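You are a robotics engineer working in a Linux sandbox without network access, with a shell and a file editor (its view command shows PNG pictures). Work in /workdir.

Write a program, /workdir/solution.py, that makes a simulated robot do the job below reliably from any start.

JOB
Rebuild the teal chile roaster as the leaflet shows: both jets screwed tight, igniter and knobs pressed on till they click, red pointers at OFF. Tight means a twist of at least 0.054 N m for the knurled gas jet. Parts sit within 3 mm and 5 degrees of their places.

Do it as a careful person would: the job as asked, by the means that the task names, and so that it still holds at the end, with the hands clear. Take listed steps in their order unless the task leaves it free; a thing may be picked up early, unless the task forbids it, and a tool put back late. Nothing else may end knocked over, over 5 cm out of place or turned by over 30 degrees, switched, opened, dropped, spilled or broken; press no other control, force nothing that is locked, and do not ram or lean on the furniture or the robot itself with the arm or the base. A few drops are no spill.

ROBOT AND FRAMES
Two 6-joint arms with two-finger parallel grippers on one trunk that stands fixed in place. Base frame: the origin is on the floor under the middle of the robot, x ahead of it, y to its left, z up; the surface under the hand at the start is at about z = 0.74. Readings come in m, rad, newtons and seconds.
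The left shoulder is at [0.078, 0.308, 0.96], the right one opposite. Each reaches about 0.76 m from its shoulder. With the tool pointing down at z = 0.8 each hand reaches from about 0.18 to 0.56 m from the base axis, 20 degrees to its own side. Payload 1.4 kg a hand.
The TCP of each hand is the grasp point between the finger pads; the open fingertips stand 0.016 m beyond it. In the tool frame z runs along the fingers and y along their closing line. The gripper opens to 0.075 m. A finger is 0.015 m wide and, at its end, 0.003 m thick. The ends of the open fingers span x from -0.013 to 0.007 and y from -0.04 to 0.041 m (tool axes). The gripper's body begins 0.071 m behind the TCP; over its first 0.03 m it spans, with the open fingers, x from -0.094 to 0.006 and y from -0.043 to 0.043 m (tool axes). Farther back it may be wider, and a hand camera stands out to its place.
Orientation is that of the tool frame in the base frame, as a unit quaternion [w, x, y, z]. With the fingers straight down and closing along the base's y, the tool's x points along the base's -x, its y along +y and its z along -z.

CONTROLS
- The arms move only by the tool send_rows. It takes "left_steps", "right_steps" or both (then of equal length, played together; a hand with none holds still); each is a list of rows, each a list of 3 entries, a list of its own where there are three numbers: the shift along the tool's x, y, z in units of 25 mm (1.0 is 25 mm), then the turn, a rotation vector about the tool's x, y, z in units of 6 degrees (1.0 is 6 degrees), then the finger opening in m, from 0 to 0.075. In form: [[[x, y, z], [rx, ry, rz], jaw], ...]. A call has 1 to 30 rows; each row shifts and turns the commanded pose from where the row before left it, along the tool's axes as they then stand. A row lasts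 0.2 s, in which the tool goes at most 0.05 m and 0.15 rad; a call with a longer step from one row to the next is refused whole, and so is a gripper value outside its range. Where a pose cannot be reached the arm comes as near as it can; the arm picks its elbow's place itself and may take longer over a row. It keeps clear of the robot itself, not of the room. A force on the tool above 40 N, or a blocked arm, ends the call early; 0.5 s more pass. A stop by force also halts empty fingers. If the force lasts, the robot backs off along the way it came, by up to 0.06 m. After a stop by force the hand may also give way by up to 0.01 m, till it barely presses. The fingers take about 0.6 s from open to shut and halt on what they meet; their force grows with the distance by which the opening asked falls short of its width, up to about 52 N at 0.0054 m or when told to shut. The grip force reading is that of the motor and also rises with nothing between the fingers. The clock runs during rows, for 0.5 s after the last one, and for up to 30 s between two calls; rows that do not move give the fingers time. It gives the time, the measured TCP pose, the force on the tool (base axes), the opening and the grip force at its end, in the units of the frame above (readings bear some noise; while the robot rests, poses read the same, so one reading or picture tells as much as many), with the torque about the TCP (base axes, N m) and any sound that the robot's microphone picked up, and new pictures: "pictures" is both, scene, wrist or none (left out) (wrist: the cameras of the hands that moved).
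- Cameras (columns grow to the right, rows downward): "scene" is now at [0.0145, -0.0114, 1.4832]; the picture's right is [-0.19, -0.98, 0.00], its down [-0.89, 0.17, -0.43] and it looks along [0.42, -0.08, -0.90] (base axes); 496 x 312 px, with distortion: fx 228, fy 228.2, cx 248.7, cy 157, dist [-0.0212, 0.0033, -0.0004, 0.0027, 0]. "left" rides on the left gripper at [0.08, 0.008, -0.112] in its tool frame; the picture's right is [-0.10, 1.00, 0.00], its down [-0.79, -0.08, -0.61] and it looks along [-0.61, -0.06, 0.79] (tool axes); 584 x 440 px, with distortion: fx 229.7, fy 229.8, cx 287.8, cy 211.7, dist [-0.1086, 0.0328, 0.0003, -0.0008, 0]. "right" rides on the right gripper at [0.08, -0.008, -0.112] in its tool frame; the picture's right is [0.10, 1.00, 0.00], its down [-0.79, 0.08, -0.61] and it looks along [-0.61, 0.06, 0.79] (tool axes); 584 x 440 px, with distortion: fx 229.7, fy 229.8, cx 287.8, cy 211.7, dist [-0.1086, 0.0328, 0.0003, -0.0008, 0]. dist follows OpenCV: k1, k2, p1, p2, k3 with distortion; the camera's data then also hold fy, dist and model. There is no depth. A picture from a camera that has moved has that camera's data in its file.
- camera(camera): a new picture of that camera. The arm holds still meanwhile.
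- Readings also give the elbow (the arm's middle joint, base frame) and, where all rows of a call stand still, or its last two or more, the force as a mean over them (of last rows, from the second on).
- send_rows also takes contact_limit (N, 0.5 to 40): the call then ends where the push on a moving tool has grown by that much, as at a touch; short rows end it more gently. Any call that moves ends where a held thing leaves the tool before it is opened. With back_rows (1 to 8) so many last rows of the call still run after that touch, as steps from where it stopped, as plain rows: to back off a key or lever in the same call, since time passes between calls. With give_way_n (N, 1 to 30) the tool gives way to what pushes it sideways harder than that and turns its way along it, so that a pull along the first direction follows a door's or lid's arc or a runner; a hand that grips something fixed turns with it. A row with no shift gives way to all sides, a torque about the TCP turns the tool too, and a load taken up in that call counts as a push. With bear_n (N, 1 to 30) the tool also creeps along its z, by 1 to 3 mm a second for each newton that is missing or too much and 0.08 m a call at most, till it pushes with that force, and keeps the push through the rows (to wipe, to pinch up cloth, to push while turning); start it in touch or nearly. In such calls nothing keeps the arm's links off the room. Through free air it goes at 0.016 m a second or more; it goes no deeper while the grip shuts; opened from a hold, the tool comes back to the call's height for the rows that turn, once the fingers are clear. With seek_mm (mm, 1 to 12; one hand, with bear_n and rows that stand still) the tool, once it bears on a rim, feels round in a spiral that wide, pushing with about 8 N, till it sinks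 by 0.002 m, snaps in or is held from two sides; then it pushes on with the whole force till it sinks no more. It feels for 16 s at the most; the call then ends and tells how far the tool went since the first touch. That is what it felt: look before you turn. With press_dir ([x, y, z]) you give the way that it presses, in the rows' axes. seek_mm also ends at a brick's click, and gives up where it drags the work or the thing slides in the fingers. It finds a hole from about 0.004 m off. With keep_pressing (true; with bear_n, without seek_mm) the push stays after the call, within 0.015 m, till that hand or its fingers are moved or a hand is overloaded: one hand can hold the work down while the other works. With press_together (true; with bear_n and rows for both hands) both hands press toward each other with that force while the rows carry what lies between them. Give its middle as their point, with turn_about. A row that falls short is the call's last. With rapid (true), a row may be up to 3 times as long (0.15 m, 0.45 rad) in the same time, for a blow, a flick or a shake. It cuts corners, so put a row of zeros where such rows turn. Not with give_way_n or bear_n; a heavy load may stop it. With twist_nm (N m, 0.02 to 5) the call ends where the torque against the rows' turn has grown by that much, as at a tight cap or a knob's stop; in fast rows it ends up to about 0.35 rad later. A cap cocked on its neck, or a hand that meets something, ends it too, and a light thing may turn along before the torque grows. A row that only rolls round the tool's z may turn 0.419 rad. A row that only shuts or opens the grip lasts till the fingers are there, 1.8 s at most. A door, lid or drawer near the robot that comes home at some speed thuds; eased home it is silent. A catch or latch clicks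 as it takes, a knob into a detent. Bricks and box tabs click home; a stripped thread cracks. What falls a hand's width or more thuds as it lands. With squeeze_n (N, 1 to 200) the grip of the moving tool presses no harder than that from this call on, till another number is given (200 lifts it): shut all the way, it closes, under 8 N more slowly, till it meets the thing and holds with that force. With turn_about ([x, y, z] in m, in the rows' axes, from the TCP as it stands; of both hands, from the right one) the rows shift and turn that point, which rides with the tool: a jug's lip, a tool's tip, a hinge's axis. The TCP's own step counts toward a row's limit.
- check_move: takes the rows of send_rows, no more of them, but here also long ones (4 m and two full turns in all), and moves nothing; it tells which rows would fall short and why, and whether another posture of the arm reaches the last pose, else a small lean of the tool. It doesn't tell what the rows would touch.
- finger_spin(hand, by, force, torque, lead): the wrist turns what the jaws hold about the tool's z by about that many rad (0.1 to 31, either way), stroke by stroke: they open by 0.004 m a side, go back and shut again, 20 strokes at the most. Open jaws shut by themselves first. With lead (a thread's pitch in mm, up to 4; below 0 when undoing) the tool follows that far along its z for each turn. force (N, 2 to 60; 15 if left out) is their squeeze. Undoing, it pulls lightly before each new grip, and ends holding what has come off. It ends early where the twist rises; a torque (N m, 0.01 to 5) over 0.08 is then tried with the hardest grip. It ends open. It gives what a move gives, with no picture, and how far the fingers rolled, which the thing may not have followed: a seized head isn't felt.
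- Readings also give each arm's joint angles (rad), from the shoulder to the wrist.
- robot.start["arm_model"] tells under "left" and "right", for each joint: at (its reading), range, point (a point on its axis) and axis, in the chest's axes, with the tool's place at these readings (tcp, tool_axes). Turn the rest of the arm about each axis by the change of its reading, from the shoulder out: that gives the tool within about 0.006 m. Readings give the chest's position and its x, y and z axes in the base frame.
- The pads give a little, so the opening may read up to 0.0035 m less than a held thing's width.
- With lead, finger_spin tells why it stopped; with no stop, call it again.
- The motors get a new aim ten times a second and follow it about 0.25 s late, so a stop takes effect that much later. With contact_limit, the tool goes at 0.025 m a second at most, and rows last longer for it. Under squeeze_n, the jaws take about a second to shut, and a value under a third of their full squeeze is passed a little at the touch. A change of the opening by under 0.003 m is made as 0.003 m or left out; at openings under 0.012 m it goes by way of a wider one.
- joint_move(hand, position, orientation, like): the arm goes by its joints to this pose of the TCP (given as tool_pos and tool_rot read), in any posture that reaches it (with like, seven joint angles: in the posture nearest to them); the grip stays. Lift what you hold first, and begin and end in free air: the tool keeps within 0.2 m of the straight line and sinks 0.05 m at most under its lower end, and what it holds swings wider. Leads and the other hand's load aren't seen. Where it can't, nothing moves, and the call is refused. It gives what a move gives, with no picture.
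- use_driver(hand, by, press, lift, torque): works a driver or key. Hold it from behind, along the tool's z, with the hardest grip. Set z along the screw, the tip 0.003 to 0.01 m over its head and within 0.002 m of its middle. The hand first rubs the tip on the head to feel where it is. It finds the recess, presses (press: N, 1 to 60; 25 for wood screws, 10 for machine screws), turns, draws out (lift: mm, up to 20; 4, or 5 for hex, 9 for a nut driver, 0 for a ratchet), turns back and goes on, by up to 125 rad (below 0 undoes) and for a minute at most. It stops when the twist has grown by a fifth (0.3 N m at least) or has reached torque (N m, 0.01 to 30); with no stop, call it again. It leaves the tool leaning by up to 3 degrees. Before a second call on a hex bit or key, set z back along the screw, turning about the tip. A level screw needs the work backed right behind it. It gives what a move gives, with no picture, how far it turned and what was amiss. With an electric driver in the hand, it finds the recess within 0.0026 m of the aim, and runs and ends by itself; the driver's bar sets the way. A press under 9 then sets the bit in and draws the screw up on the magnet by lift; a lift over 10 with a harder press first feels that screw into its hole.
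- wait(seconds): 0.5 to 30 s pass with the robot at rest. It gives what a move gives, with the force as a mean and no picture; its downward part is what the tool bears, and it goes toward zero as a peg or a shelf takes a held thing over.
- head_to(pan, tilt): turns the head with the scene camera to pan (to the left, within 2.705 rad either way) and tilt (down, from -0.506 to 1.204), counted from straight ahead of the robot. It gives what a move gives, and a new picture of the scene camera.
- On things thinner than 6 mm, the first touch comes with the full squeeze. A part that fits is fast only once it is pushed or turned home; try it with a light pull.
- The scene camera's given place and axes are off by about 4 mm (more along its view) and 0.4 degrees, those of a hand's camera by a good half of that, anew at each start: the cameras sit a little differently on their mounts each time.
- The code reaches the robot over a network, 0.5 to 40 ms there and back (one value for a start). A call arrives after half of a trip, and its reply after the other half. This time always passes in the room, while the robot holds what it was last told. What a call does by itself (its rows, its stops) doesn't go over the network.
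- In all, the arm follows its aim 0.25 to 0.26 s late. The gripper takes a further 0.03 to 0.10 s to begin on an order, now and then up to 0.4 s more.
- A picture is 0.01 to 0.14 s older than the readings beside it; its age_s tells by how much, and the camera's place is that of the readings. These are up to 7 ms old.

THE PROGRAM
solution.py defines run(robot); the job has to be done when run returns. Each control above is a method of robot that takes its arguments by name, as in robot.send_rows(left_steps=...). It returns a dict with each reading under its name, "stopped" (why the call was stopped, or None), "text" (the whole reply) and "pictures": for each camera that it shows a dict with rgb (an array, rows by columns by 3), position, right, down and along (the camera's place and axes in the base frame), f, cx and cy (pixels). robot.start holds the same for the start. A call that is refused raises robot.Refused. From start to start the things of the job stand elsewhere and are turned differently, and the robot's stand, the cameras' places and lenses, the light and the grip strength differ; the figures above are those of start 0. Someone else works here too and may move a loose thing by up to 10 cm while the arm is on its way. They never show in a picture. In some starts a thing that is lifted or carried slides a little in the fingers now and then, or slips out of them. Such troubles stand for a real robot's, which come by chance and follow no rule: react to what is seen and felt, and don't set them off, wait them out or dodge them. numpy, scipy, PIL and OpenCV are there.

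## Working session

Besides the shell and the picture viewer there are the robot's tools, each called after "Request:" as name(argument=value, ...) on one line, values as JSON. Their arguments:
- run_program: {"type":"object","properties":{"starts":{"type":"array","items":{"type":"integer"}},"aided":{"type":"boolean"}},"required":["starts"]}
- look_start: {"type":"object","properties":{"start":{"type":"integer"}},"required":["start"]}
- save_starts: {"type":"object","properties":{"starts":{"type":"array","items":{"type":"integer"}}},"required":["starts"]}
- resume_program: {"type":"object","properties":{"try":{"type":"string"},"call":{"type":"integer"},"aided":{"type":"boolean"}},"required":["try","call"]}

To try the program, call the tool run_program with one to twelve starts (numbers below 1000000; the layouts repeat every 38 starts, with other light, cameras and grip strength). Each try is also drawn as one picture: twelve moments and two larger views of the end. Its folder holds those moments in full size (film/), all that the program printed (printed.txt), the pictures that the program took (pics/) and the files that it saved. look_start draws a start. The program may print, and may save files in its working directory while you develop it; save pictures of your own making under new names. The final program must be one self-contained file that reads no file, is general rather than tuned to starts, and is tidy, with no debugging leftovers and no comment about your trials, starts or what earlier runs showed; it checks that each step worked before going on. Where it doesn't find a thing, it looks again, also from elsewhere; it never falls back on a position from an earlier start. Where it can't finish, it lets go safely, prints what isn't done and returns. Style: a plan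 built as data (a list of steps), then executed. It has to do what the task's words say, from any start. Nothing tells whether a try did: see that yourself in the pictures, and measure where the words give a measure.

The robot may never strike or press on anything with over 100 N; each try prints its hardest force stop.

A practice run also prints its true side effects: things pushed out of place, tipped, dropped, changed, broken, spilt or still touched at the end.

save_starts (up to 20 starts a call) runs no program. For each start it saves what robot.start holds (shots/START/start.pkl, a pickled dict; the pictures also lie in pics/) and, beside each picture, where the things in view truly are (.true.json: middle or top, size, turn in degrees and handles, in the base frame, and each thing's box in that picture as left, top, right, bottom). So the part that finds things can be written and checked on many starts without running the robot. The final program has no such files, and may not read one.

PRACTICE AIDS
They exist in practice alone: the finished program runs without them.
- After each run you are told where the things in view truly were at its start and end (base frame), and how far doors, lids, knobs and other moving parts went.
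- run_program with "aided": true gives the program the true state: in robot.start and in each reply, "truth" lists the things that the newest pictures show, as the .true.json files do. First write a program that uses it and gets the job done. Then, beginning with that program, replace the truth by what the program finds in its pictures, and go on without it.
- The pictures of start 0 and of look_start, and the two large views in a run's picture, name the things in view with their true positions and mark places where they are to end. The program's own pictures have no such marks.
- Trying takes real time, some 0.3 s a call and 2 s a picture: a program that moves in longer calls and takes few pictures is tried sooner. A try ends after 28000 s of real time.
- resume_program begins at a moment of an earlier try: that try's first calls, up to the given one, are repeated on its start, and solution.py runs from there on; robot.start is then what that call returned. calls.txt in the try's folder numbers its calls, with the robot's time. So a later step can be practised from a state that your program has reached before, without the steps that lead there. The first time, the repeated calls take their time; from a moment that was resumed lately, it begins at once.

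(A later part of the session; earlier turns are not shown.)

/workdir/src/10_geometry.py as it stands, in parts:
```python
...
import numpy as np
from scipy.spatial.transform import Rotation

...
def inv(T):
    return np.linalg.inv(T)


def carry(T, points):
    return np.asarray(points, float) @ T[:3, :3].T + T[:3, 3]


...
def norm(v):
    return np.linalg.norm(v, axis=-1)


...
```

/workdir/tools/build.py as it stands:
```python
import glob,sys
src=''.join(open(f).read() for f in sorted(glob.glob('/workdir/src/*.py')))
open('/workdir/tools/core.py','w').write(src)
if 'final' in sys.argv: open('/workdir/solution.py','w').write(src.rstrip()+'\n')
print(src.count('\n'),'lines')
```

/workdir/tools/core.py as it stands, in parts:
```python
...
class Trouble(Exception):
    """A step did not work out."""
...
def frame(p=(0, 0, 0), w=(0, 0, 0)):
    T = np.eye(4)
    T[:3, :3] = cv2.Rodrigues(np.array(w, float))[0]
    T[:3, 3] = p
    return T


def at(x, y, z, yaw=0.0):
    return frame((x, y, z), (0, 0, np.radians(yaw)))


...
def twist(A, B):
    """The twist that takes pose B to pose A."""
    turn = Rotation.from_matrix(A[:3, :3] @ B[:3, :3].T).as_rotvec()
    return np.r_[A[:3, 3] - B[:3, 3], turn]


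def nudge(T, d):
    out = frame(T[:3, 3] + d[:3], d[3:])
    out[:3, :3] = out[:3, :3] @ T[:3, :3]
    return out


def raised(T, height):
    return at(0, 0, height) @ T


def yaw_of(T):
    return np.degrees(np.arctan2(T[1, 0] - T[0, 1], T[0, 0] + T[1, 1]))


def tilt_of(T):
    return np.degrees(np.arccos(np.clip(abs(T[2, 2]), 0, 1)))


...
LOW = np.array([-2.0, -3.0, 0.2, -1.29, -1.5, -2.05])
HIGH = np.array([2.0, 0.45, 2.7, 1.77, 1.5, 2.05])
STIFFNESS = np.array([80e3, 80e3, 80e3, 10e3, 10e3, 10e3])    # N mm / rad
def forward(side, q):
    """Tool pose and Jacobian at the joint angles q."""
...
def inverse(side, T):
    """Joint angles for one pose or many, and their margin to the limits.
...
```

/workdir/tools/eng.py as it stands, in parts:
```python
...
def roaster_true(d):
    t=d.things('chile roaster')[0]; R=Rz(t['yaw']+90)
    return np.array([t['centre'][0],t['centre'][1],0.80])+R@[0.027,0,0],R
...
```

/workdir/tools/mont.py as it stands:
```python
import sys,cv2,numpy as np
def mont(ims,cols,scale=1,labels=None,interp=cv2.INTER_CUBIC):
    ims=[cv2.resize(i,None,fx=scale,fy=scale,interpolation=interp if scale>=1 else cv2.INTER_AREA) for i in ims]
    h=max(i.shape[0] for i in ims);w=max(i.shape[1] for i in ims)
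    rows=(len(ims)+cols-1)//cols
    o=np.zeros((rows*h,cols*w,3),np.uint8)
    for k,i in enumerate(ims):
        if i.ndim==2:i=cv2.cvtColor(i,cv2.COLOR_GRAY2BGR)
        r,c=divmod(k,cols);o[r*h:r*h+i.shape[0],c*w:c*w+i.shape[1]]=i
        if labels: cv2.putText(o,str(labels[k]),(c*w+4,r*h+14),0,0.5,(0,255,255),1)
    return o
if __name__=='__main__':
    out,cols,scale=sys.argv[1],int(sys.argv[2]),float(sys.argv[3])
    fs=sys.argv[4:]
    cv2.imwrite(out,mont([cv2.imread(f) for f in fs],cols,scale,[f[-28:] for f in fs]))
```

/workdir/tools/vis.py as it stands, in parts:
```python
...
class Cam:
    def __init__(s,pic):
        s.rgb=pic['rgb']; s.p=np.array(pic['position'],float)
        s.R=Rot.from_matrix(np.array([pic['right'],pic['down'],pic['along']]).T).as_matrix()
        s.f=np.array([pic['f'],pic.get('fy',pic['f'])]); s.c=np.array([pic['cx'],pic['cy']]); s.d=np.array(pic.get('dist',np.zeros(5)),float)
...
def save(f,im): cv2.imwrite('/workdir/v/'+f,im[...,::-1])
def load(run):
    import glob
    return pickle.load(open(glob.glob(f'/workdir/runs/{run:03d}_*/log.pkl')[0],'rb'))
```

View /workdir/v/a.png

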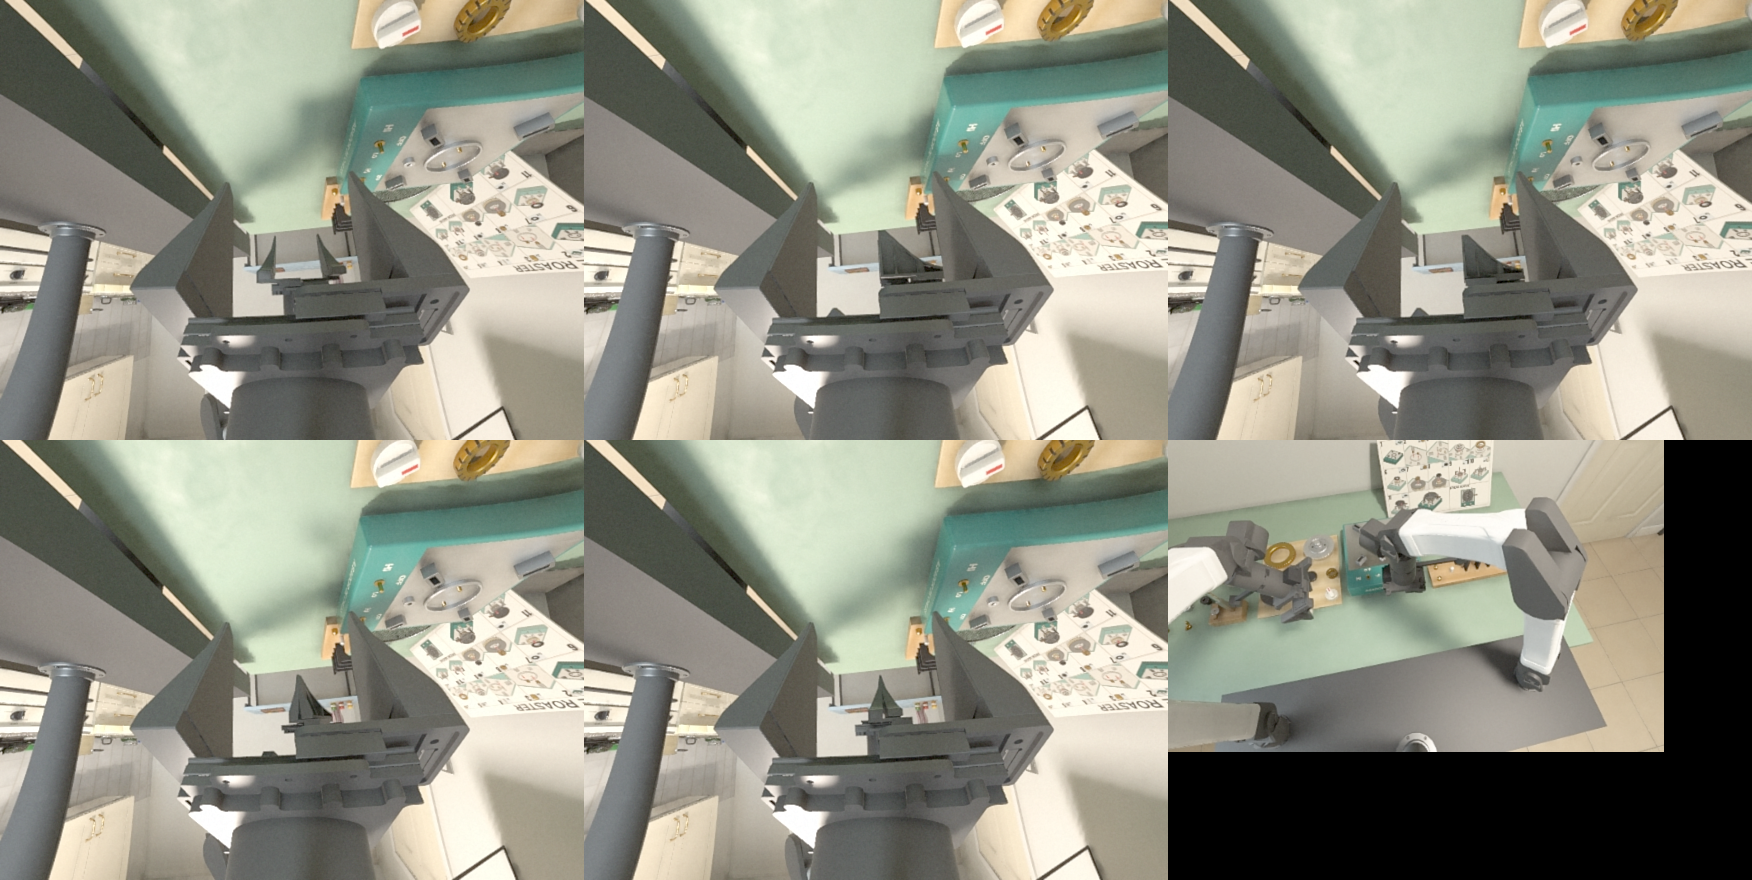

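```bash
cd /workdir/src; cat > 30_solids.py <<'E'
# ------------------------------------------------------------------ solids
# A thing's shape is a list of tubes and convex hulls. Each gives its edges as
# rows of (point, tangent) and the distance at which rays enter it.

def segment(a, b, step):
    a, b = np.array(a, float), np.array(b, float)
    count = max(1, round(norm(b - a) / step))
    share = (np.arange(count)[:, None] + 0.5) / count
    return np.hstack([a + share * (b - a), np.tile((b - a) / norm(b - a), (count, 1))])


def circle(centre, radius, step):
    count = max(8, round(2 * np.pi * radius / step))
    a = (np.arange(count) + 0.5) * 2 * np.pi / count
    c, s, zero = np.cos(a), np.sin(a), 0 * a
    return np.hstack([centre + radius * np.c_[c, s, zero], np.c_[-s, c, zero]])


def outline(corners, step):
    return np.vstack([segment(a, b, step) for a, b in zip(corners, np.roll(corners, -1, 0))])


def carry_edges(T, edges):
    return np.hstack([carry(T, edges[:, :3]), edges[:, 3:6] @ T[:3, :3].T, edges[:, 6:]])


class Tube:
    def __init__(self, colour, outer, z0, z1, inner=0.0, pose=np.eye(4)):
        self.colour, self.outer, self.inner = colour, outer, inner
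        self.z0, self.z1, self.pose, self.back = z0, z1, pose, inv(pose)

    def rims(self, step):
        return [circle((0, 0, z), r, step) for r in (self.outer, self.inner) if r
                for z in (self.z0, self.z1)]

    def points(self, step):
        return carry(self.pose, np.vstack(self.rims(step))[:, :3])

    def edges(self, eye, step):
        eye = carry(self.back, eye)
        edges = self.rims(step)
        if norm(eye[:2]) > self.outer:
            half = np.arccos(self.outer / norm(eye[:2]))
            for a in np.arctan2(eye[1], eye[0]) + np.array([half, -half]):
                x, y = self.outer * np.cos(a), self.outer * np.sin(a)
                edges.append(segment((x, y, self.z0), (x, y, self.z1), step))
        return carry_edges(self.pose, np.vstack(edges))

    def entry(self, eye, rays):
        o, d = carry(self.back, eye), rays @ self.back[:3, :3].T + 1e-9
        a, b = (d[:, :2] ** 2).sum(1), d[:, :2] @ o[:2]

        def within(radius):
            half = np.sqrt(np.maximum(b * b - a * (o[:2] @ o[:2] - radius ** 2), 0))
            return (-b - half) / a, (-b + half) / a

        t0, t1 = (self.z0 - o[2]) / d[:, 2], (self.z1 - o[2]) / d[:, 2]
        enter, leave = within(self.outer)
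        enter = np.maximum(enter, np.minimum(t0, t1))
        leave = np.minimum(leave, np.maximum(t0, t1))
        bore_in, bore_out = within(self.inner)
        enter = np.where((enter > bore_in) & (enter < bore_out), bore_out, enter)
        return np.where((enter < leave) & (enter > 0), enter, np.inf)


class Hull:
    def __init__(self, colour, corners):
        self.colour = colour
        hull = ConvexHull(corners)
        self.planes = np.unique(hull.equations.round(6), axis=0)
        self.creases = [hull.points[np.delete(face, k)]
                        for i, face in enumerate(hull.simplices)
                        for k, j in enumerate(hull.neighbors[i])
                        if i < j and hull.equations[i, :3] @ hull.equations[j, :3] < 0.999]
        self.corners = hull.points[hull.vertices]

    def points(self, step):
        return np.vstack([self.corners, self.edges(None, step)[:, :3]])

    def edges(self, eye, step):
        return np.vstack([segment(a, b, step) for a, b in self.creases])

    def entry(self, eye, rays):
        rate = rays @ self.planes[:, :3].T + 1e-12
        t = -(self.planes[:, :3] @ eye + self.planes[:, 3]) / rate
        enter = np.where(rate < 0, t, -np.inf).max(1)
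        leave = np.where(rate > 0, t, np.inf).min(1)
        return np.where((enter < leave) & (enter > 0), enter, np.inf)


def box(colour, xs, ys, zs, pose=np.eye(4)):
    return Hull(colour, carry(pose, list(itertools.product(xs, ys, zs))))


def cast(bodies, eye, rays):
    """Distance and colour of what each ray meets first among (shape, pose) pairs."""
    depth, colour = np.full(len(rays), np.inf), np.full(len(rays), -1)
    for shape, pose in bodies:
        origin, local = carry(inv(pose), eye), rays @ pose[:3, :3]
        for solid in shape:
            t = solid.entry(origin, local)
            colour[t < depth] = solid.colour
            depth = np.minimum(depth, t)
    return depth, colour


E
sed -i 's/^from scipy.spatial.transform import Rotation/from scipy.spatial import ConvexHull\nfrom scipy.spatial.transform import Rotation/' 10_geometry.py
cd /workdir; cat > /tmp/a.py <<'E'
import sys; sys.path.insert(0,'/workdir/tools')
from vis import *
ims=[]
for s in (0,3,5,7,9,12,17,21,23,28,33,36):
    st=pickle.load(open(f'/workdir/shots/{s}/start.pkl','rb')); ims.append(st['pictures']['scene']['rgb'][20:230])
save('a.png',mont(ims,3,1.25))
E
python /tmp/a.py
```

```text
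(no output)
```

View /workdir/v/a.png

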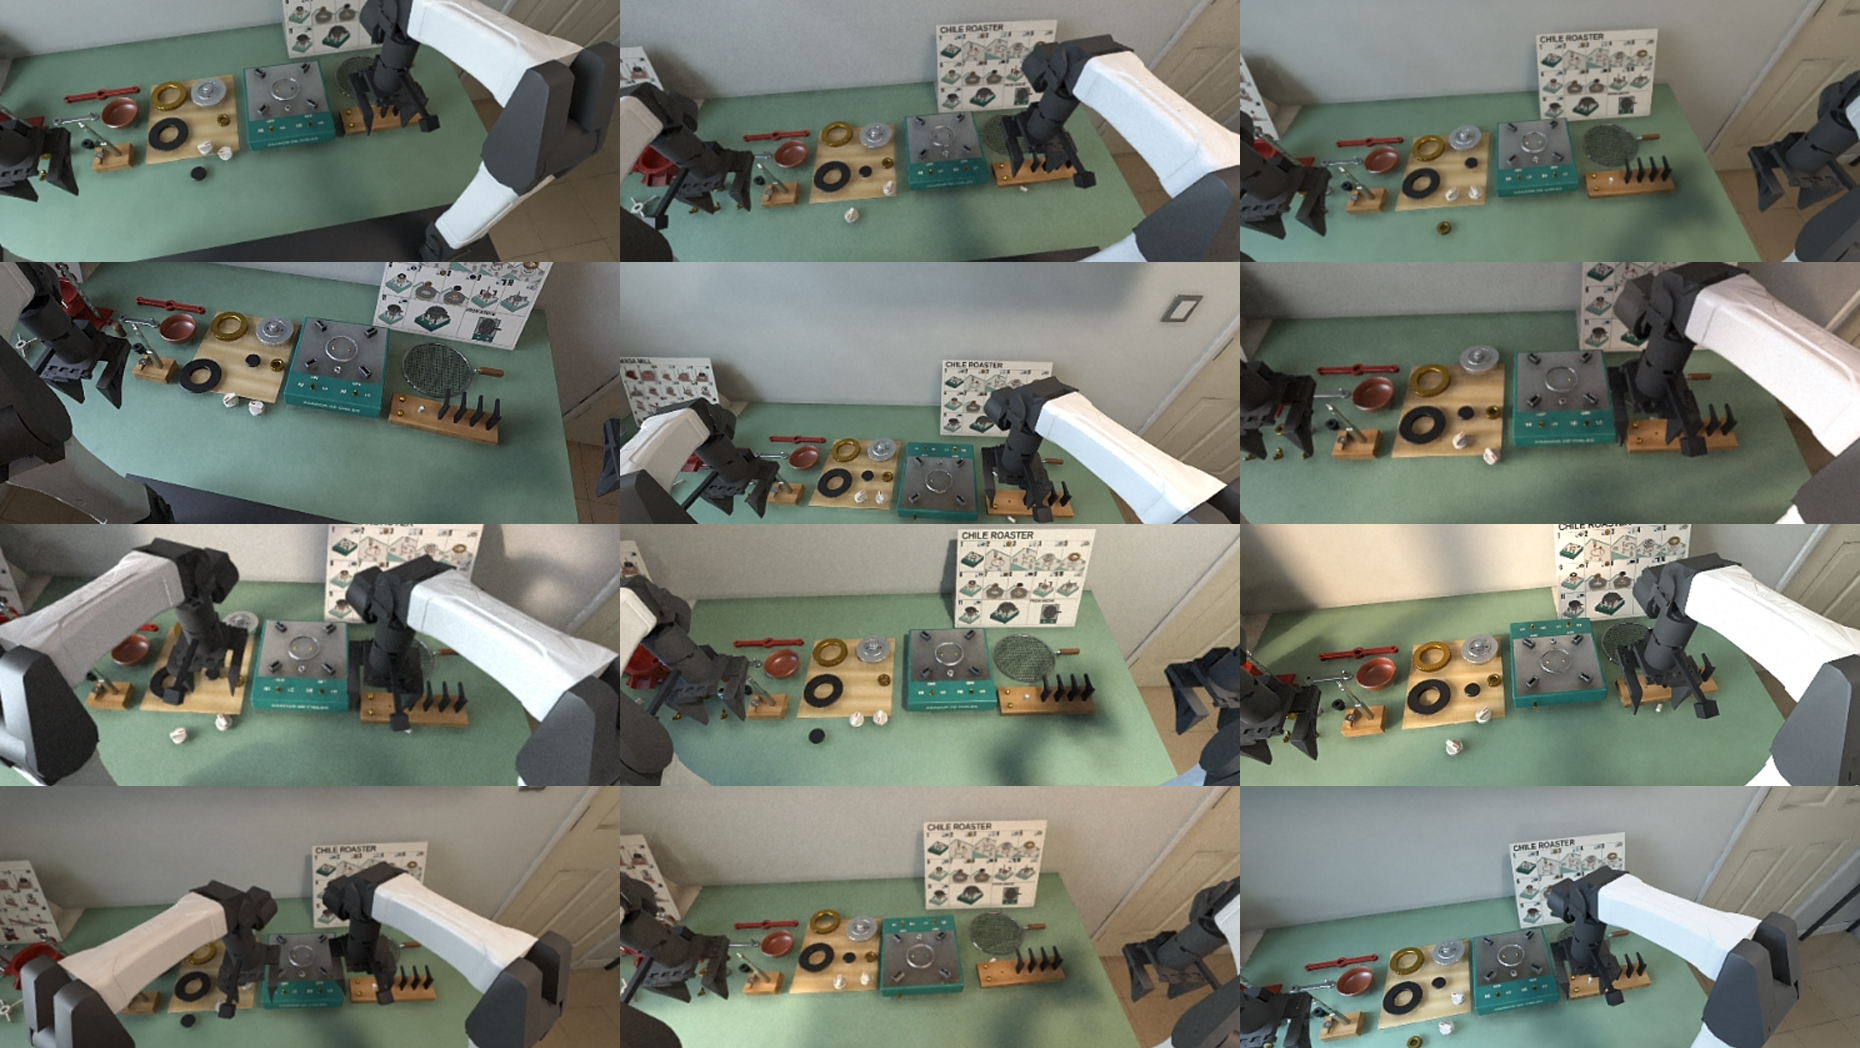

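```bash
cd /workdir/src; cat > 40_vision.py <<'E'
# ------------------------------------------------------------------ vision

TEAL, BRASS, RED, BLACK, WHITE, METAL, WOOD, FINGER = range(8)    # colours of solids
LIGHT, TEALNESS, YELLOWNESS, REDNESS = range(4)                   # bands of a picture


def ramp(x, low, high):
    return np.clip((x - low) / (high - low), 0, 1)


def camera_pose(picture):
    T = frame(1000 * np.array(picture["position"]))
    axes = np.transpose([picture["right"], picture["down"], picture["along"]])
    T[:3, :3] = Rotation.from_matrix(axes).as_matrix()
    return T


class Shot:
    """A picture, its camera's pose, and the known bodies that may hide things in it."""

    def __init__(self, picture, pose, bodies=()):
        self.rgb, self.pose, self.bodies = picture["rgb"], pose, list(bodies)
        self.focal = np.array([picture["f"], picture.get("fy", picture["f"])])
        self.centre = np.array([picture["cx"], picture["cy"]])
        self.dist = np.array(picture.get("dist", np.zeros(5)), float)
        r, g, b = cv2.split(cv2.GaussianBlur(self.rgb.astype(np.float32), (0, 0), 0.7))
        s = (r + g + b) / 3 + 12
        self.bands = np.dstack([np.log(s), (g + b - 2 * r) / (2 * s),
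                                (r + 0.5 * g - 1.5 * b) / (1.5 * s), (r - g) / s])
        self.likeness = colour_likeness(self.bands)

    @property
    def eye(self):
        return self.pose[:3, 3]

    def project(self, points):
        Y = (np.asarray(points, float) - self.eye) @ self.pose[:3, :3]
        depth = np.maximum(Y[..., 2], 0.3 * norm(Y))
        x, y = Y[..., 0] / depth, Y[..., 1] / depth
        r2 = x * x + y * y
        k1, k2, p1, p2, k3 = self.dist
        gain = 1 + r2 * (k1 + r2 * (k2 + r2 * k3))
        u = x * gain + 2 * p1 * x * y + p2 * (r2 + 2 * x * x)
        v = y * gain + 2 * p2 * x * y + p1 * (r2 + 2 * y * y)
        return np.stack([u, v], -1) * self.focal + self.centre

    def rays(self, pixels):
        flat = ((np.asarray(pixels, float) - self.centre) / self.focal).reshape(-1, 1, 2)
        flat = cv2.undistortPoints(flat, np.eye(3), self.dist)[:, 0]
        rays = np.c_[flat, np.ones(len(flat))] @ self.pose[:3, :3].T
        return rays / norm(rays)[:, None]

    def inside(self, pixels, border=3):
        size = np.array(self.rgb.shape[1::-1])
        return ((pixels >= border) & (pixels < size - border)).all(-1)

    def sample(self, image, pixels):
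        """Values of an image at a two-dimensional array of pixel positions."""
        return cv2.remap(image, pixels.astype(np.float32), None, cv2.INTER_LINEAR,
                         borderMode=cv2.BORDER_REPLICATE)

    def sees(self, points, bodies=(), slack=1.0):
        """Which points lie in the picture with nothing known in front of them."""
        rays = points - self.eye
        depth, _ = cast([*self.bodies, *bodies], self.eye, rays / norm(rays)[:, None])
        return self.inside(self.project(points)) & (depth > norm(rays) - slack)


def colour_likeness(bands):
    """For each colour, how much each pixel looks like it, from 0 to 1."""
    light, teal, yellow, red = cv2.split(bands)
    return {TEAL: ramp(teal, 0.35, 0.55)}


def edge_normals(shot, edges):
    """Pixel positions of edge points, and unit vectors toward the edges' left."""
    pixels = shot.project(edges[:, :3])
    along = shot.project(edges[:, :3] + 0.1 * edges[:, 3:6]) - pixels
    along /= norm(along)[:, None] + 1e-12
    return pixels, np.c_[along[:, 1], -along[:, 0]]


def edge_profiles(shot, image, pixels, normals, reach):
    """The image across each edge point, in half pixels, smoothed along the edge."""
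    steps = np.arange(-reach - 2, reach + 2.01, 0.5)
    across = pixels[:, None] + steps[:, None] * normals[:, None]
    along = 0.8 * np.c_[-normals[:, 1], normals[:, 0]][:, None]
    return sum(shot.sample(image, across + k * along) for k in (-1, 0, 1)) / 3


def best_peaks(response, reach):
    """Offset in pixels and weight of the best peak near the middle of each row."""
    steps = 0.5 * (np.arange(response.shape[1]) - (response.shape[1] - 1) / 2)
    middle = response[:, 1:-1]
    peaks = (middle >= response[:, :-2]) & (middle > response[:, 2:])
    merit = np.where(peaks, middle * np.exp(-(steps[1:-1] / reach) ** 2), 0)
    rows, best = np.arange(len(response)), merit.argmax(1) + 1
    before, peak, after = (response[rows, best + k] for k in (-1, 0, 1))
    found = merit.max(1) > 0
    offset = steps[best] + 0.25 * (before - after) / np.minimum(before - 2 * peak + after, -1e-9)
    return np.where(found, offset, 0), np.where(found, ramp(peak, 0, 0.15) ** 2, 0)


@dataclass
class Fit:
    pose: np.ndarray
    score: float           # the share of the model's edges that were found in place
    count: int             # how many of its edge points were in view
    information: np.ndarray


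def fit_edges(shot, model, pose, spread, reaches):
    """Move a model until its edges lie on the picture's.

    spread is the covariance of the first guess, and reaches are the distances
    in pixels over which edges are looked for, round by round."""
    guess, prior = pose, inv(spread)
    for reach in reaches:
        points, pixels, normals, offset, weight = model.measure(shot, pose, reach)
        shifts = np.stack([((shot.project(points + 0.1 * e) - pixels) * normals).sum(1) / 0.1
                           for e in np.eye(3)], 1)
        J = np.hstack([shifts, np.cross(points - pose[:3, 3], shifts)])
        step, pull = np.zeros(6), prior @ twist(pose, guess)
        for k in range(6):
            scale = max(0.6, 0.6 * reach * 0.7 ** k)
            robust = weight / (1 + ((offset - J @ step) / scale) ** 2) ** 2
            information = J.T @ (J * robust[:, None])
            step = np.linalg.solve(information + prior, J.T @ (robust * offset) - pull)
        pose = nudge(pose, step)
    score = weight[abs(offset - J @ step) < 1].sum() / max(1, len(weight))
    return Fit(pose, score, len(weight), information)


def spread(shift, height, tilt, turn):
    """Covariance of a pose from its deviations in mm and degrees."""
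    return np.diag(np.r_[shift, shift, height, np.radians([tilt, tilt, turn])] ** 2)


def grid(centre, reach, step):
    xs, ys = (np.arange(-r, r + 1e-6, step) for r in np.broadcast_to(reach, 2))
    return np.array([(centre[0] + x, centre[1] + y, 0) for x in xs for y in ys])


def best_apart(places, scores, apart, count):
    """Indices of the best scores whose places lie apart from each other."""
    scores, chosen = scores.copy(), []
    while len(chosen) < count and scores.max() > -np.inf:
        chosen.append(scores.argmax())
        scores[norm(places - places[chosen[-1]]) < apart] = -np.inf
    return chosen


E
cat > 50_roaster.py <<'E'
# ------------------------------------------------------------- the roaster
# Its frame: origin in the middle of the burner on the top face, x toward the
# back, y to the left of someone who stands at the knobs.

TABLE, ROASTER_TOP = 740.0, 800.0
STUDS = [(0.0, 23.0), (0.0, -23.0)]
SOCKET = (-75.1, 0.0)
STEMS = [(-139.8, 56.0), (-139.8, -56.0)]
SLOT_ANGLES = (45, 135, 225, 315)


class Roaster:
    body = [box(TEAL, (-175, 110), (-125, 125), (-60, -1))]
    fittings = ([Tube(METAL, 45, 0, 6.6, 40.2), Tube(METAL, 9.4, 0, 8.7, pose=at(*SOCKET, 0))]
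                + [Tube(BRASS, 3, 0, 9, pose=at(*p, 0)) for p in STUDS]
                + [Tube(BRASS, 3, 0, 17, pose=at(*p, 0)) for p in STEMS]
                + [box(METAL, (86, 117), (-7.5, 7.5), (0, 16.3), at(0, 0, 0, a))
                   for a in SLOT_ANGLES])
    shape = body + fittings

    def __init__(self):
        """Rows of point, tangent, band, order (1 a step, 2 a line) and sign."""
        def oblong(x0, x1, half, z, step):
            return outline(np.array([(x0, -half, z), (x1, -half, z),
                                     (x1, half, z), (x0, half, z)]), step)

        plain, dark, paint = (LIGHT, 1, 0), (LIGHT, 1, -1), (LIGHT, 2, 1)
        marks = [(oblong(-99.2, 104.3, 118.1, -0.7, 6), (TEALNESS, 1, -1)),
                 (circle((0, 0, 6.6), 45.1, 6), plain), (circle((0, 0, 6.6), 40.2, 5), plain),
                 (circle((*SOCKET, 8.7), 2.8, 2), dark), (circle((*SOCKET, 8.7), 9.4, 4), plain)]
        marks += [(carry_edges(at(0, 0, 0, a), oblong(89.6, 113.7, 3.75, 16.3, 3)), dark)
                  for a in SLOT_ANGLES]
        strokes = [(-2.1, 37.6, 7.1, 37.6), (-2.1, 31, 7.1, 31), (-2.1, 26, 7.1, 26),
                   (2.5, 35.8, 2.5, 32.8), (-0.6, -25.5, 5.2, -25.5), (-0.6, -26.5, -0.6, -30.5),
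                   (27.9, 0.6, 34.3, 0.6), (34.3, -0.4, 34.3, -3.9),
                   (27.9, -6.4, 34.3, -6.4), (34.3, -7.4, 34.3, -10.9)]
        lettering = np.vstack([segment((a, b, 0), (c, d, 0), 2.5) for a, b, c, d in strokes]
                              + [circle((2.3, -35, 0), 2.9, 3), circle((31.1, 7.1, 0), 3.2, 3)])
        for stem in STEMS:
            marks += [(circle((*stem, 0.3), 6.9, 3), (YELLOWNESS, 1, 1)),
                      (carry_edges(at(*stem, 0), lettering), paint)]
        self.edges = np.vstack([np.c_[rows, np.tile(kind, (len(rows), 1))] for rows, kind in marks])

    def measure(self, shot, pose, reach):
        edges = carry_edges(pose, self.edges)
        edges = edges[shot.sees(edges[:, :3], [(self.fittings, pose)], slack=3)]
        if len(edges) < 10:
            raise Trouble("the roaster is out of view")
        pixels, normals = edge_normals(shot, edges)
        band, order, sign = edges[:, 6].astype(int), edges[:, 7:8], edges[:, 8:9]
        profile = edge_profiles(shot, shot.bands, pixels, normals, reach)
        profile = profile[np.arange(len(edges)), :, band]
        response = np.where(order == 1, profile[:, 5:-1] - profile[:, 1:-5],
                            profile[:, 3:-3] - (profile[:, 6:] + profile[:, :-6]) / 2)
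        response = np.where(sign == 0, abs(response), response * sign)
        return edges[:, :3], pixels, normals, *best_peaks(response, reach)

    def candidates(self, shot, guess, reach, step, turns, count):
        """The poses around a guess at which the teal in the picture fits best."""
        lattice = grid((-32, 0), (190, 170), 12)
        margin = np.abs(lattice[:, :2] - (-32.5, 0)) - (142.5, 125)
        on_plate = (np.abs(lattice[:, :2] - (2.5, 0)) < (98, 114)).all(1)
        on_panel = (margin < -3).all(1) & (lattice[:, 0] < -103)
        offsets, poses, scores = grid((0, 0), reach, step), [], []
        for turn in turns:
            pose = guess @ at(0, 0, 0, turn)
            points = carry(pose, lattice)
            rays = (points - shot.eye) / norm(points - shot.eye)[:, None]
            beside = (margin > 3).any(1) & np.isinf(cast([(self.body, pose)], shot.eye, rays)[0])
            seen = shot.sees(points)
            weight = seen * (3.0 * on_panel - on_plate - beside)
            pixels = shot.project(points[weight != 0] + offsets[:, None])
            teal = shot.sample(shot.likeness[TEAL], pixels) * shot.inside(pixels)
            scores.append(teal @ weight[weight != 0] / max(1, 3 * (seen & on_panel).sum()))
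            poses += [frame(offset) @ pose for offset in offsets]
        scores, poses = np.concatenate(scores), np.array(poses)
        return [(poses[i], scores[i]) for i in best_apart(poses[:, :3, 3], scores, 2 * step, count)]


ROASTER = Roaster()


E
cat > 55_hand.py <<'E'
# ------------------------------------------------------------- the gripper

FINGER_CORNERS = np.array([(5, 0, 15), (-3, 0, 16), (5, 2.5, 15), (-3, 2.5, 16), (-22, 0, 0),
                           (7, 0, -70), (-60, 0, -70), (7, 16, -60), (-60, 16, -60)])
HAND_BODY = [box(FINGER, (-94, 8), (-55, 55), (-100, -64)),
             box(FINGER, (-80, -8), (-36, 36), (-190, -100))]
CAMERA_BODY = box(FINGER, (60, 98), (-28, 28), (-135, -100))


def hand_shape(opening):
    """The gripper in the tool frame, without its camera."""
    return [Hull(FINGER, (FINGER_CORNERS + (0, opening / 2, 0)) * (1, sign, 1))
            for sign in (1, -1)] + HAND_BODY


E
cat > 60_calibration.py <<'E'
# ------------------------------------------------------------- calibration

class Calibration:
    """A Kalman filter over the errors of both arms' readings and the roaster's place.

    An arm's errors are joint offsets, a shift of its base, a shift and a turn of
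    its tool, sag under gravity, and a local rest that fades as the arm moves."""

    LOCAL = np.array([0.8] * 3 + [0.004] * 3)
    ARM = np.r_[[0.02] * 6, [3] * 3, [4] * 3, [0.04] * 3, [0.03] * 3, LOCAL]
    SLICES = {"left": slice(0, 24), "right": slice(24, 48)}

    def __init__(self):
        self.state = np.zeros(51)
        self.covariance = np.diag(np.r_[self.ARM, self.ARM, 1, 1, 1] ** 2)
        self.last_q = {}

    @property
    def roaster(self):
        x, y, yaw = self.state[48:]
        return at(x, y, ROASTER_TOP, np.degrees(yaw))

    def move_roaster(self, pose, shift, turn):
        """Start again from this pose, good to so many mm and degrees."""
        self.state[48:] = *pose[:2, 3], np.radians(yaw_of(pose))
        self.covariance[48:, :] = self.covariance[:, 48:] = 0
        self.doubt_roaster(shift, turn)

    def doubt_roaster(self, shift, turn):
        self.covariance[48:, 48:] += np.diag([shift, shift, np.radians(turn)]) ** 2

    def basis(self, side, read):
        J = forward(side, inverse(side, read)[0])[1]
        R, zero = read[:3, :3], np.zeros((3, 3))
        levers = np.abs(J[2, 1:4] - [J[2, 3], J[2, 3], 0]) / 300
        return np.hstack([J, np.eye(6, 3), np.block([[R, zero], [zero, R]]),
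                          J[:, 1:4] * levers, np.eye(6)])

    def true(self, side, read):
        return nudge(read, self.basis(side, read) @ self.state[self.SLICES[side]])

    def reading(self, side, true):
        read = true
        for _ in range(3):
            read = nudge(true, -self.basis(side, read) @ self.state[self.SLICES[side]])
        return read

    def moved_to(self, side, q):
        """Let the local error fade by how far the arm has gone since it was last seen."""
        keep = np.exp(-norm(q - self.last_q.get(side, q)) / 0.7)
        local = np.arange(51)[self.SLICES[side]][-6:]
        self.state[local] *= keep
        self.covariance[local, :] *= keep
        self.covariance[:, local] *= keep
        self.covariance[local, local] += (1 - keep ** 2) * self.LOCAL ** 2
        self.last_q[side] = q

    def sensitivity(self, side, read, point):
        """How the twist by which a thing at this point seems off depends on the state."""
        lever = np.eye(6)
        lever[:3, 3:] = np.cross(np.eye(3), point - read[:3, 3]).T
        H = np.zeros((6, 51))
        H[:, self.SLICES[side]] = -lever @ self.basis(side, read)
        return H

    def roaster_sensitivity(self, side, read):
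        H = self.sensitivity(side, read, self.roaster[:3, 3])
        H[[0, 1, 5], [48, 49, 50]] = 1
        return H

    def spread(self, H):
        return H @ self.covariance @ H.T + spread(0.3, 0.3, 0.1, 0.1)

    def update(self, H, seen, information):
        """Take in the twist by which the roaster seemed off its expected pose."""
        noise = inv(information + 1e-3 * inv(self.spread(H))) + spread(0.1, 0.1, 0.03, 0.03)
        gain = self.covariance @ H.T @ inv(H @ self.covariance @ H.T + noise)
        self.state += gain @ seen
        self.covariance -= gain @ H @ self.covariance
        self.covariance = (self.covariance + self.covariance.T) / 2


E
cat > 70_arm.py <<'E'
# ------------------------------------------------------------------ an arm

TRAVEL_HEIGHT = 890.0    # nothing of the hand or its load goes lower between two places
DITHER = np.outer([1, -0.85, 0.7, -0.55, 0.4, -0.25, 0.1, 0], [12, 16, -16, 16, 16, 16]) / 1000


class Arm:
    """Moves one arm between true poses, through its joint angles."""

    def __init__(self, robot, side, calibration):
        self.robot, self.side, self.calibration = robot, side, calibration
        self.take(robot.start)
        self.mount = inv(self.read) @ camera_pose(robot.start["pictures"][side])
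        self.lens_shift = np.zeros(3)
        self.command = self.q              # the joint angles last asked for
        self.bias = np.zeros(6)            # by how much they lead the readings at rest
        self.jaw, self.load = 75.0, []     # the opening asked for; (shape, pose in the hand)

    def take(self, reply):
        self.reply = reply
        self.read = frame(1000 * np.array(reply[self.side + "_tool_pos"]))
        w, x, y, z = reply[self.side + "_tool_rot"]
        self.read[:3, :3] = Rotation.from_quat([x, y, z, w]).as_matrix()
        self.q = inverse(self.side, self.read)[0]
        self.width = 1000 * reply[self.side + "_width"]

    @property
    def pose(self):
        return self.calibration.true(self.side, self.read)

    def angles(self, pose):
        """The joint angles that put the hand at a true pose, or as near as it can come."""
        q, _ = inverse(self.side, self.calibration.reading(self.side, pose))
        return np.clip(q, LOW, HIGH)

    def margin(self, pose):
        return inverse(self.side, self.calibration.reading(self.side, pose))[1]

    def play(self, path, **options):
        """Send one row for each set of joint angles."""
        for first in range(0, len(path), 30):
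            rows, pose = [], forward(self.side, self.command)[0]
            for self.command in np.clip(path[first:first + 30], LOW - 0.03, HIGH + 0.01):
                step = inv(pose) @ forward(self.side, self.command)[0]
                pose = pose @ step
                turn = Rotation.from_matrix(step[:3, :3]).as_rotvec(degrees=True)
                rows.append([(step[:3, 3] / 25).tolist(), (turn / 6).tolist(), self.jaw / 1000])
            self.take(self.robot.send_rows(**{self.side + "_steps": rows}, **options))
            if self.reply["stopped"]:
                self.command = self.q
                raise Trouble(f"the {self.side} arm stopped: {self.reply['stopped']}")

    def follow(self, path, pace=40.0):
        """Go through these joint angles at up to so many mm a row, easing in and out."""
        path = np.array([self.command, *path])
        poses = [forward(self.side, q)[0] for q in path]
        steps = np.array([twist(b, a) for a, b in zip(poses, poses[1:])])
        costs = np.max([norm(steps[:, :3]), 320 * norm(steps[:, 3:]),
                        250 * abs(np.diff(path, axis=0)).max(1)], 0) / pace
        marks = np.r_[0, np.cumsum(costs + 1e-6)]
        count = int(np.ceil(marks[-1])) + 2
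        speeds = np.minimum(1, np.minimum(np.arange(count), np.arange(count)[::-1]) * 0.4 + 0.3)
        times = np.cumsum(speeds) / speeds.sum() * marks[-1]
        self.play(np.transpose([np.interp(times, marks, joint) for joint in path.T]))

    def straight(self, start, end):
        step = twist(end, start)
        count = int(max(norm(step[:3]) / 15, norm(step[3:]) / 0.06)) + 1
        return [self.angles(nudge(start, step * k / count)) + self.bias for k in range(1, count + 1)]

    def line(self, pose, pace=25.0):
        self.follow(self.straight(self.pose, pose), pace)

    def aloft(self, pose):
        """The pose, raised till the hand and its load are at travel height."""
        bodies = [(hand_shape(self.width) + [CAMERA_BODY], np.eye(4)), *self.load]
        lowest = min(carry(pose @ held, solid.points(30))[:, 2].min()
                     for shape, held in bodies for solid in shape)
        return raised(pose, max(0, TRAVEL_HEIGHT - lowest))

    def travel(self, pose):
        """Go straight up, across at travel height, and straight down to the pose."""
        start, end = self.aloft(self.pose), self.aloft(pose)
        q0, q1 = self.angles(start), self.angles(end)
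        count = int(abs(q1 - q0).max() / 0.1) + 1
        across = [self.calibration.true(self.side, forward(self.side, q)[0])
                  for q in np.linspace(q0, q1, count + 1)[1:]]
        self.follow(self.straight(self.pose, start)
                    + [self.angles(self.aloft(T)) + self.bias for T in across]
                    + self.straight(end, pose))

    def settle(self, pose, within=0.6, tries=4):
        """Shake the joints' friction off and correct until the hand stands at the pose."""
        goal = self.angles(pose)
        for k in range(tries):
            self.play(goal + self.bias + DITHER)
            self.bias = np.clip(self.bias + (0.8 if k == 0 else 0.5) * (goal - self.q), -0.08, 0.08)
            error = twist(pose, self.pose)
            if norm(error[:2]) < within and abs(error[2]) < 2 * within:
                break

    def pushing(self, pose, force):
        """The joint angles with which the hand at this pose exerts this force."""
        q = self.angles(pose)
        return q + self.bias + forward(self.side, q)[1][:3].T @ force / STIFFNESS

    def grip(self, opening, **options):
        self.jaw = float(np.clip(opening, 0, 75))
        self.play([self.command], **options)

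    def shoot(self, bodies=()):
        picture = self.robot.camera(camera=self.side)["pictures"][self.side]
        self.read = camera_pose(picture) @ inv(self.mount)
        self.calibration.moved_to(self.side, self.q)
        return self.develop(picture, bodies)

    def develop(self, picture, bodies=()):
        hand = self.pose
        own = [(hand_shape(self.width), hand)] + [(shape, hand @ held) for shape, held in self.load]
        return Shot(picture, hand @ frame(self.lens_shift) @ self.mount, own + list(bodies))


E
cd /workdir/tools; python build.py; cat > /workdir/tools/dv.py <<'E'
"""dev helpers around core"""
import sys; sys.path.insert(0,'/workdir/tools')
from core import *
import core, pickle, glob, time, os
from mont import mont
np.set_printoptions(precision=1,suppress=True,linewidth=170)
def save(f,im): cv2.imwrite('/workdir/v/'+f,im[...,::-1])
def load(run,start='*'): return pickle.load(open(glob.glob(f'/workdir/runs/{run:03d}_*{start}/log.pkl')[0],'rb'))
def fmt(T): return '(%.1f %.1f %.1f | yaw %.1f tilt %.1f)'%(*T[:3,3],yaw_of(T),tilt_of(T))
def fmtw(d): return '(%.1f %.1f %.1f | %.1f %.1f %.1f)'%(*d[:3],*np.degrees(d[3:]))
def true_roaster(truth):
    t=[t for t in truth if t['name']=='chile roaster'][0]
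    return at(t['centre'][0]*1000,t['centre'][1]*1000,800,t['yaw']+90)@at(27,0,0)
def dots(im,px,col,scale,r=6):
    for q in px:
        if np.isfinite(q).all() and abs(q).max()<2000: cv2.circle(im,tuple((((q+.5)*scale-.5)*8).round().astype(int)),r,col,-1,cv2.LINE_AA,3)
def big(shot,scale=2,gamma=0.75): return cv2.resize((255*(shot.rgb/255.)**gamma).astype(np.uint8),None,fx=scale,fy=scale,interpolation=cv2.INTER_CUBIC)
def draw(shot,model,pose,scale=2,im=None):
    im=big(shot,scale) if im is None else im
    P,px,n,off,w=model.measure(shot,pose,2); ok=(w>0.2)&(abs(off)<1)
    dots(im,px[ok],(0,255,0),scale); dots(im,px[~ok],(255,0,0),scale); return im
def wire(shot,shape,pose,scale=2,im=None,col=(255,0,255),step=2,hide=True):
    im=big(shot,scale) if im is None else im
    P=carry(pose,np.vstack([s.edges(carry(inv(pose),shot.eye),step) for s in shape])[:,:3])
    if hide:
        r=P-shot.eye; P=P[cast([(shape,pose)],shot.eye,r/norm(r)[:,None])[0]>norm(r)-0.5]
    dots(im,shot.project(P),col,scale,5); return im
def crop(im,shot,p,half,scale):
    c=((shot.project(p)+.5)*scale).astype(int); h=int(half*scale)
    im=cv2.copyMakeBorder(im,4*h,4*h,4*h,4*h,cv2.BORDER_CONSTANT); c=np.clip(c,-2*h,[im.shape[1]-6*h,im.shape[0]-6*h])+4*h
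    return im[c[1]-h:c[1]+h,c[0]-h:c[0]+h]
class Fake:
    def __init__(s,start): s.start=start
E
cat > /tmp/a.py <<'E'
import sys; sys.path.insert(0,'/workdir/tools')
from dv import *
import json
for s in range(38):
    st=pickle.load(open(f'/workdir/shots/{s}/start.pkl','rb'))
    tr=json.load(open(glob.glob(f'/workdir/shots/{s}/pics/*scene.true.json')[0]))
    tr=tr if isinstance(tr,list) else tr[[k for k in tr if isinstance(tr[k],list)][0]]
    pic=st['pictures']['scene']; shot=Shot(pic,camera_pose(pic)); t0=time.time()
    c=ROASTER.candidates(shot,at(570,0,800),(150,220),12,(-6,6,174,186),1)
    c=ROASTER.candidates(shot,c[0][0],16,4,range(-9,10,3),1)
    f=fit_edges(shot,ROASTER,c[0][0],spread(10,2,0.5,5),(4,3,2,2))
    try: print(s,fmtw(twist(c[0][0],true_roaster(tr))),round(c[0][1],2),fmtw(twist(f.pose,true_roaster(tr))),round(f.score,2),round(time.time()-t0,1))
    except Exception as e: print(s,e)
E
python /tmp/a.py
```

```text
684 lines
0 (-5.0 5.5 0.0 | 0.0 0.0 -2.0) 0.86 (4.3 10.6 -1.9 | 0.0 0.1 -0.6) 0.72 0.4
1 (-9.0 3.0 0.0 | 0.0 0.0 0.0) 0.88 (2.7 6.4 -1.1 | 0.3 0.2 0.9) 0.71 0.3
2 (0.0 4.0 0.0 | 0.0 0.0 0.0) 0.81 (1.9 5.1 -2.4 | 0.1 0.3 0.4) 0.68 0.3
3 (-13.0 2.0 0.0 | 0.0 0.0 0.0) 0.83 (-4.0 1.4 -1.0 | -0.0 0.1 -0.3) 0.53 0.3
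4 (-19.0 13.5 0.0 | 0.0 0.0 2.0) 0.65 (-9.4 -2.5 -0.9 | 0.0 0.4 0.8) 0.47 0.3
5 (-11.0 -0.5 0.0 | 0.0 0.0 -1.0) 0.81 (-1.3 1.4 -1.2 | -0.1 0.2 -0.0) 0.63 0.3
6 (-13.0 -1.1 0.0 | 0.0 0.0 -1.0) 0.86 (-1.4 2.0 -1.5 | -0.2 0.2 0.3) 0.63 0.3
7 (-2.0 7.5 0.0 | 0.0 0.0 2.0) 0.91 (5.5 2.7 -2.0 | -0.0 0.3 0.3) 0.75 0.4
8 (-10.0 -6.0 0.0 | 0.0 0.0 0.0) 0.84 (3.8 -1.5 -1.2 | 0.1 0.2 0.9) 0.64 0.3
9 (-1.0 5.5 0.0 | 0.0 0.0 1.0) 0.6 (5.9 3.9 -1.6 | -0.0 0.2 0.0) 0.64 0.3
10 (-8.0 1.6 0.0 | 0.0 0.0 -0.0) 0.85 (4.7 2.5 -2.1 | -0.1 0.1 0.2) 0.79 0.3
11 (-15.0 0.1 0.0 | 0.0 0.0 1.0) 0.82 (-5.3 3.3 -2.2 | 0.2 0.4 0.8) 0.6 0.3
12 (-8.0 -2.0 0.0 | 0.0 0.0 0.0) 0.81 (6.0 -0.2 -1.7 | 0.1 -0.0 -0.1) 0.69 0.3
13 (-14.0 11.1 0.0 | 0.0 0.0 7.0) 0.76 (-0.9 -2.9 -0.8 | 0.1 0.2 -0.1) 0.59 0.3
14 (-14.0 0.5 0.0 | 0.0 0.0 1.0) 0.87 (-7.1 1.3 -2.2 | -0.1 0.2 -0.4) 0.66 0.4
15 (-16.0 3.9 0.0 | 0.0 0.0 -1.0) 0.87 (-6.1 5.1 -1.0 | -0.2 0.1 0.0) 0.6 0.3
16 (-10.0 4.1 0.0 | 0.0 0.0 1.0) 0.81 (-1.2 4.4 -1.2 | -0.1 0.2 0.0) 0.58 0.3
17 (-4.0 6.0 0.0 | 0.0 0.0 0.0) 0.85 (6.2 7.1 -1.7 | -0.2 -0.0 0.2) 0.73 0.3
18 (-8.0 12.0 0.0 | 0.0 0.0 0.0) 0.83 (1.5 9.8 -1.1 | -0.0 0.3 -0.1) 0.6 0.3
19 (-17.0 -5.4 0.0 | 0.0 0.0 -0.0) 0.85 (-9.6 -0.9 -1.5 | 0.2 0.2 0.2) 0.56 0.4
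20 (-14.0 -16.0 0.0 | 0.0 0.0 0.0) 0.83 (-5.3 -15.9 -0.9 | -0.4 0.2 -1.0) 0.54 0.3
21 (3.0 -4.0 0.0 | 0.0 0.0 0.0) 0.8 (2.4 -5.5 -2.2 | 0.2 0.2 0.1) 0.71 0.3
22 (-20.0 0.1 0.0 | 0.0 0.0 -2.0) 0.82 (-6.5 2.1 -2.3 | 0.2 0.4 -0.7) 0.71 0.3
23 (25.0 2.1 0.0 | 0.0 0.0 179.0) 0.51 (11.4 6.8 -1.7 | 0.1 0.1 -179.8) 0.58 0.3
24 (-9.0 -0.4 0.0 | 0.0 0.0 -0.0) 0.91 (1.2 -1.8 -1.8 | 0.2 0.4 -0.2) 0.74 0.3
25 (-10.0 9.1 0.0 | 0.0 0.0 1.0) 0.84 (2.0 8.6 -0.2 | 0.2 0.0 0.1) 0.56 0.3
26 (-6.0 0.1 0.0 | 0.0 0.0 1.0) 0.82 (6.5 -1.1 -0.6 | -0.3 -0.0 -0.5) 0.67 0.3
27 (-15.9 -0.2 0.0 | 0.0 0.0 0.0) 0.8 (-2.7 3.6 -0.7 | 0.0 0.3 0.1) 0.64 0.3
28 (-10.0 1.9 0.0 | 0.0 0.0 2.0) 0.76 (0.4 0.2 -0.4 | 0.0 0.0 0.4) 0.48 0.3
29 (-21.0 -6.5 0.0 | 0.0 0.0 -1.0) 0.81 (-8.0 -4.0 -1.6 | -0.1 0.2 -0.7) 0.59 0.3
30 (-4.0 21.5 0.0 | 0.0 0.0 7.0) 0.79 (5.6 6.8 -0.7 | 0.2 0.1 0.7) 0.59 0.3
31 (-16.0 28.0 0.0 | 0.0 0.0 9.0) 0.69 (-1.2 14.3 -0.3 | 0.0 0.3 1.7) 0.5 0.3
32 (-16.0 6.0 0.0 | 0.0 0.0 0.0) 0.76 (-4.6 16.7 -0.6 | 0.1 0.1 0.8) 0.57 0.3
33 (-16.0 -4.5 0.0 | 0.0 0.0 2.0) 0.32 (-4.8 -3.1 -2.2 | -0.0 0.7 -0.5) 0.62 0.3
34 (-1.0 3.1 0.0 | 0.0 0.0 1.0) 0.77 (-0.8 3.7 -1.5 | 0.3 0.3 1.0) 0.6 0.3
35 (-3.0 1.0 0.0 | 0.0 0.0 0.0) 0.86 (7.0 1.2 -1.3 | 0.2 0.1 -0.0) 0.67 0.3
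36 (-5.0 7.0 0.0 | 0.0 0.0 0.0) 0.92 (1.8 5.0 -1.3 | -0.1 0.2 -0.3) 0.67 0.3
37 (-12.0 8.0 0.0 | 0.0 0.0 0.0) 0.84 (0.4 9.2 -1.4 | 0.1 0.1 0.5) 0.65 0.3
```

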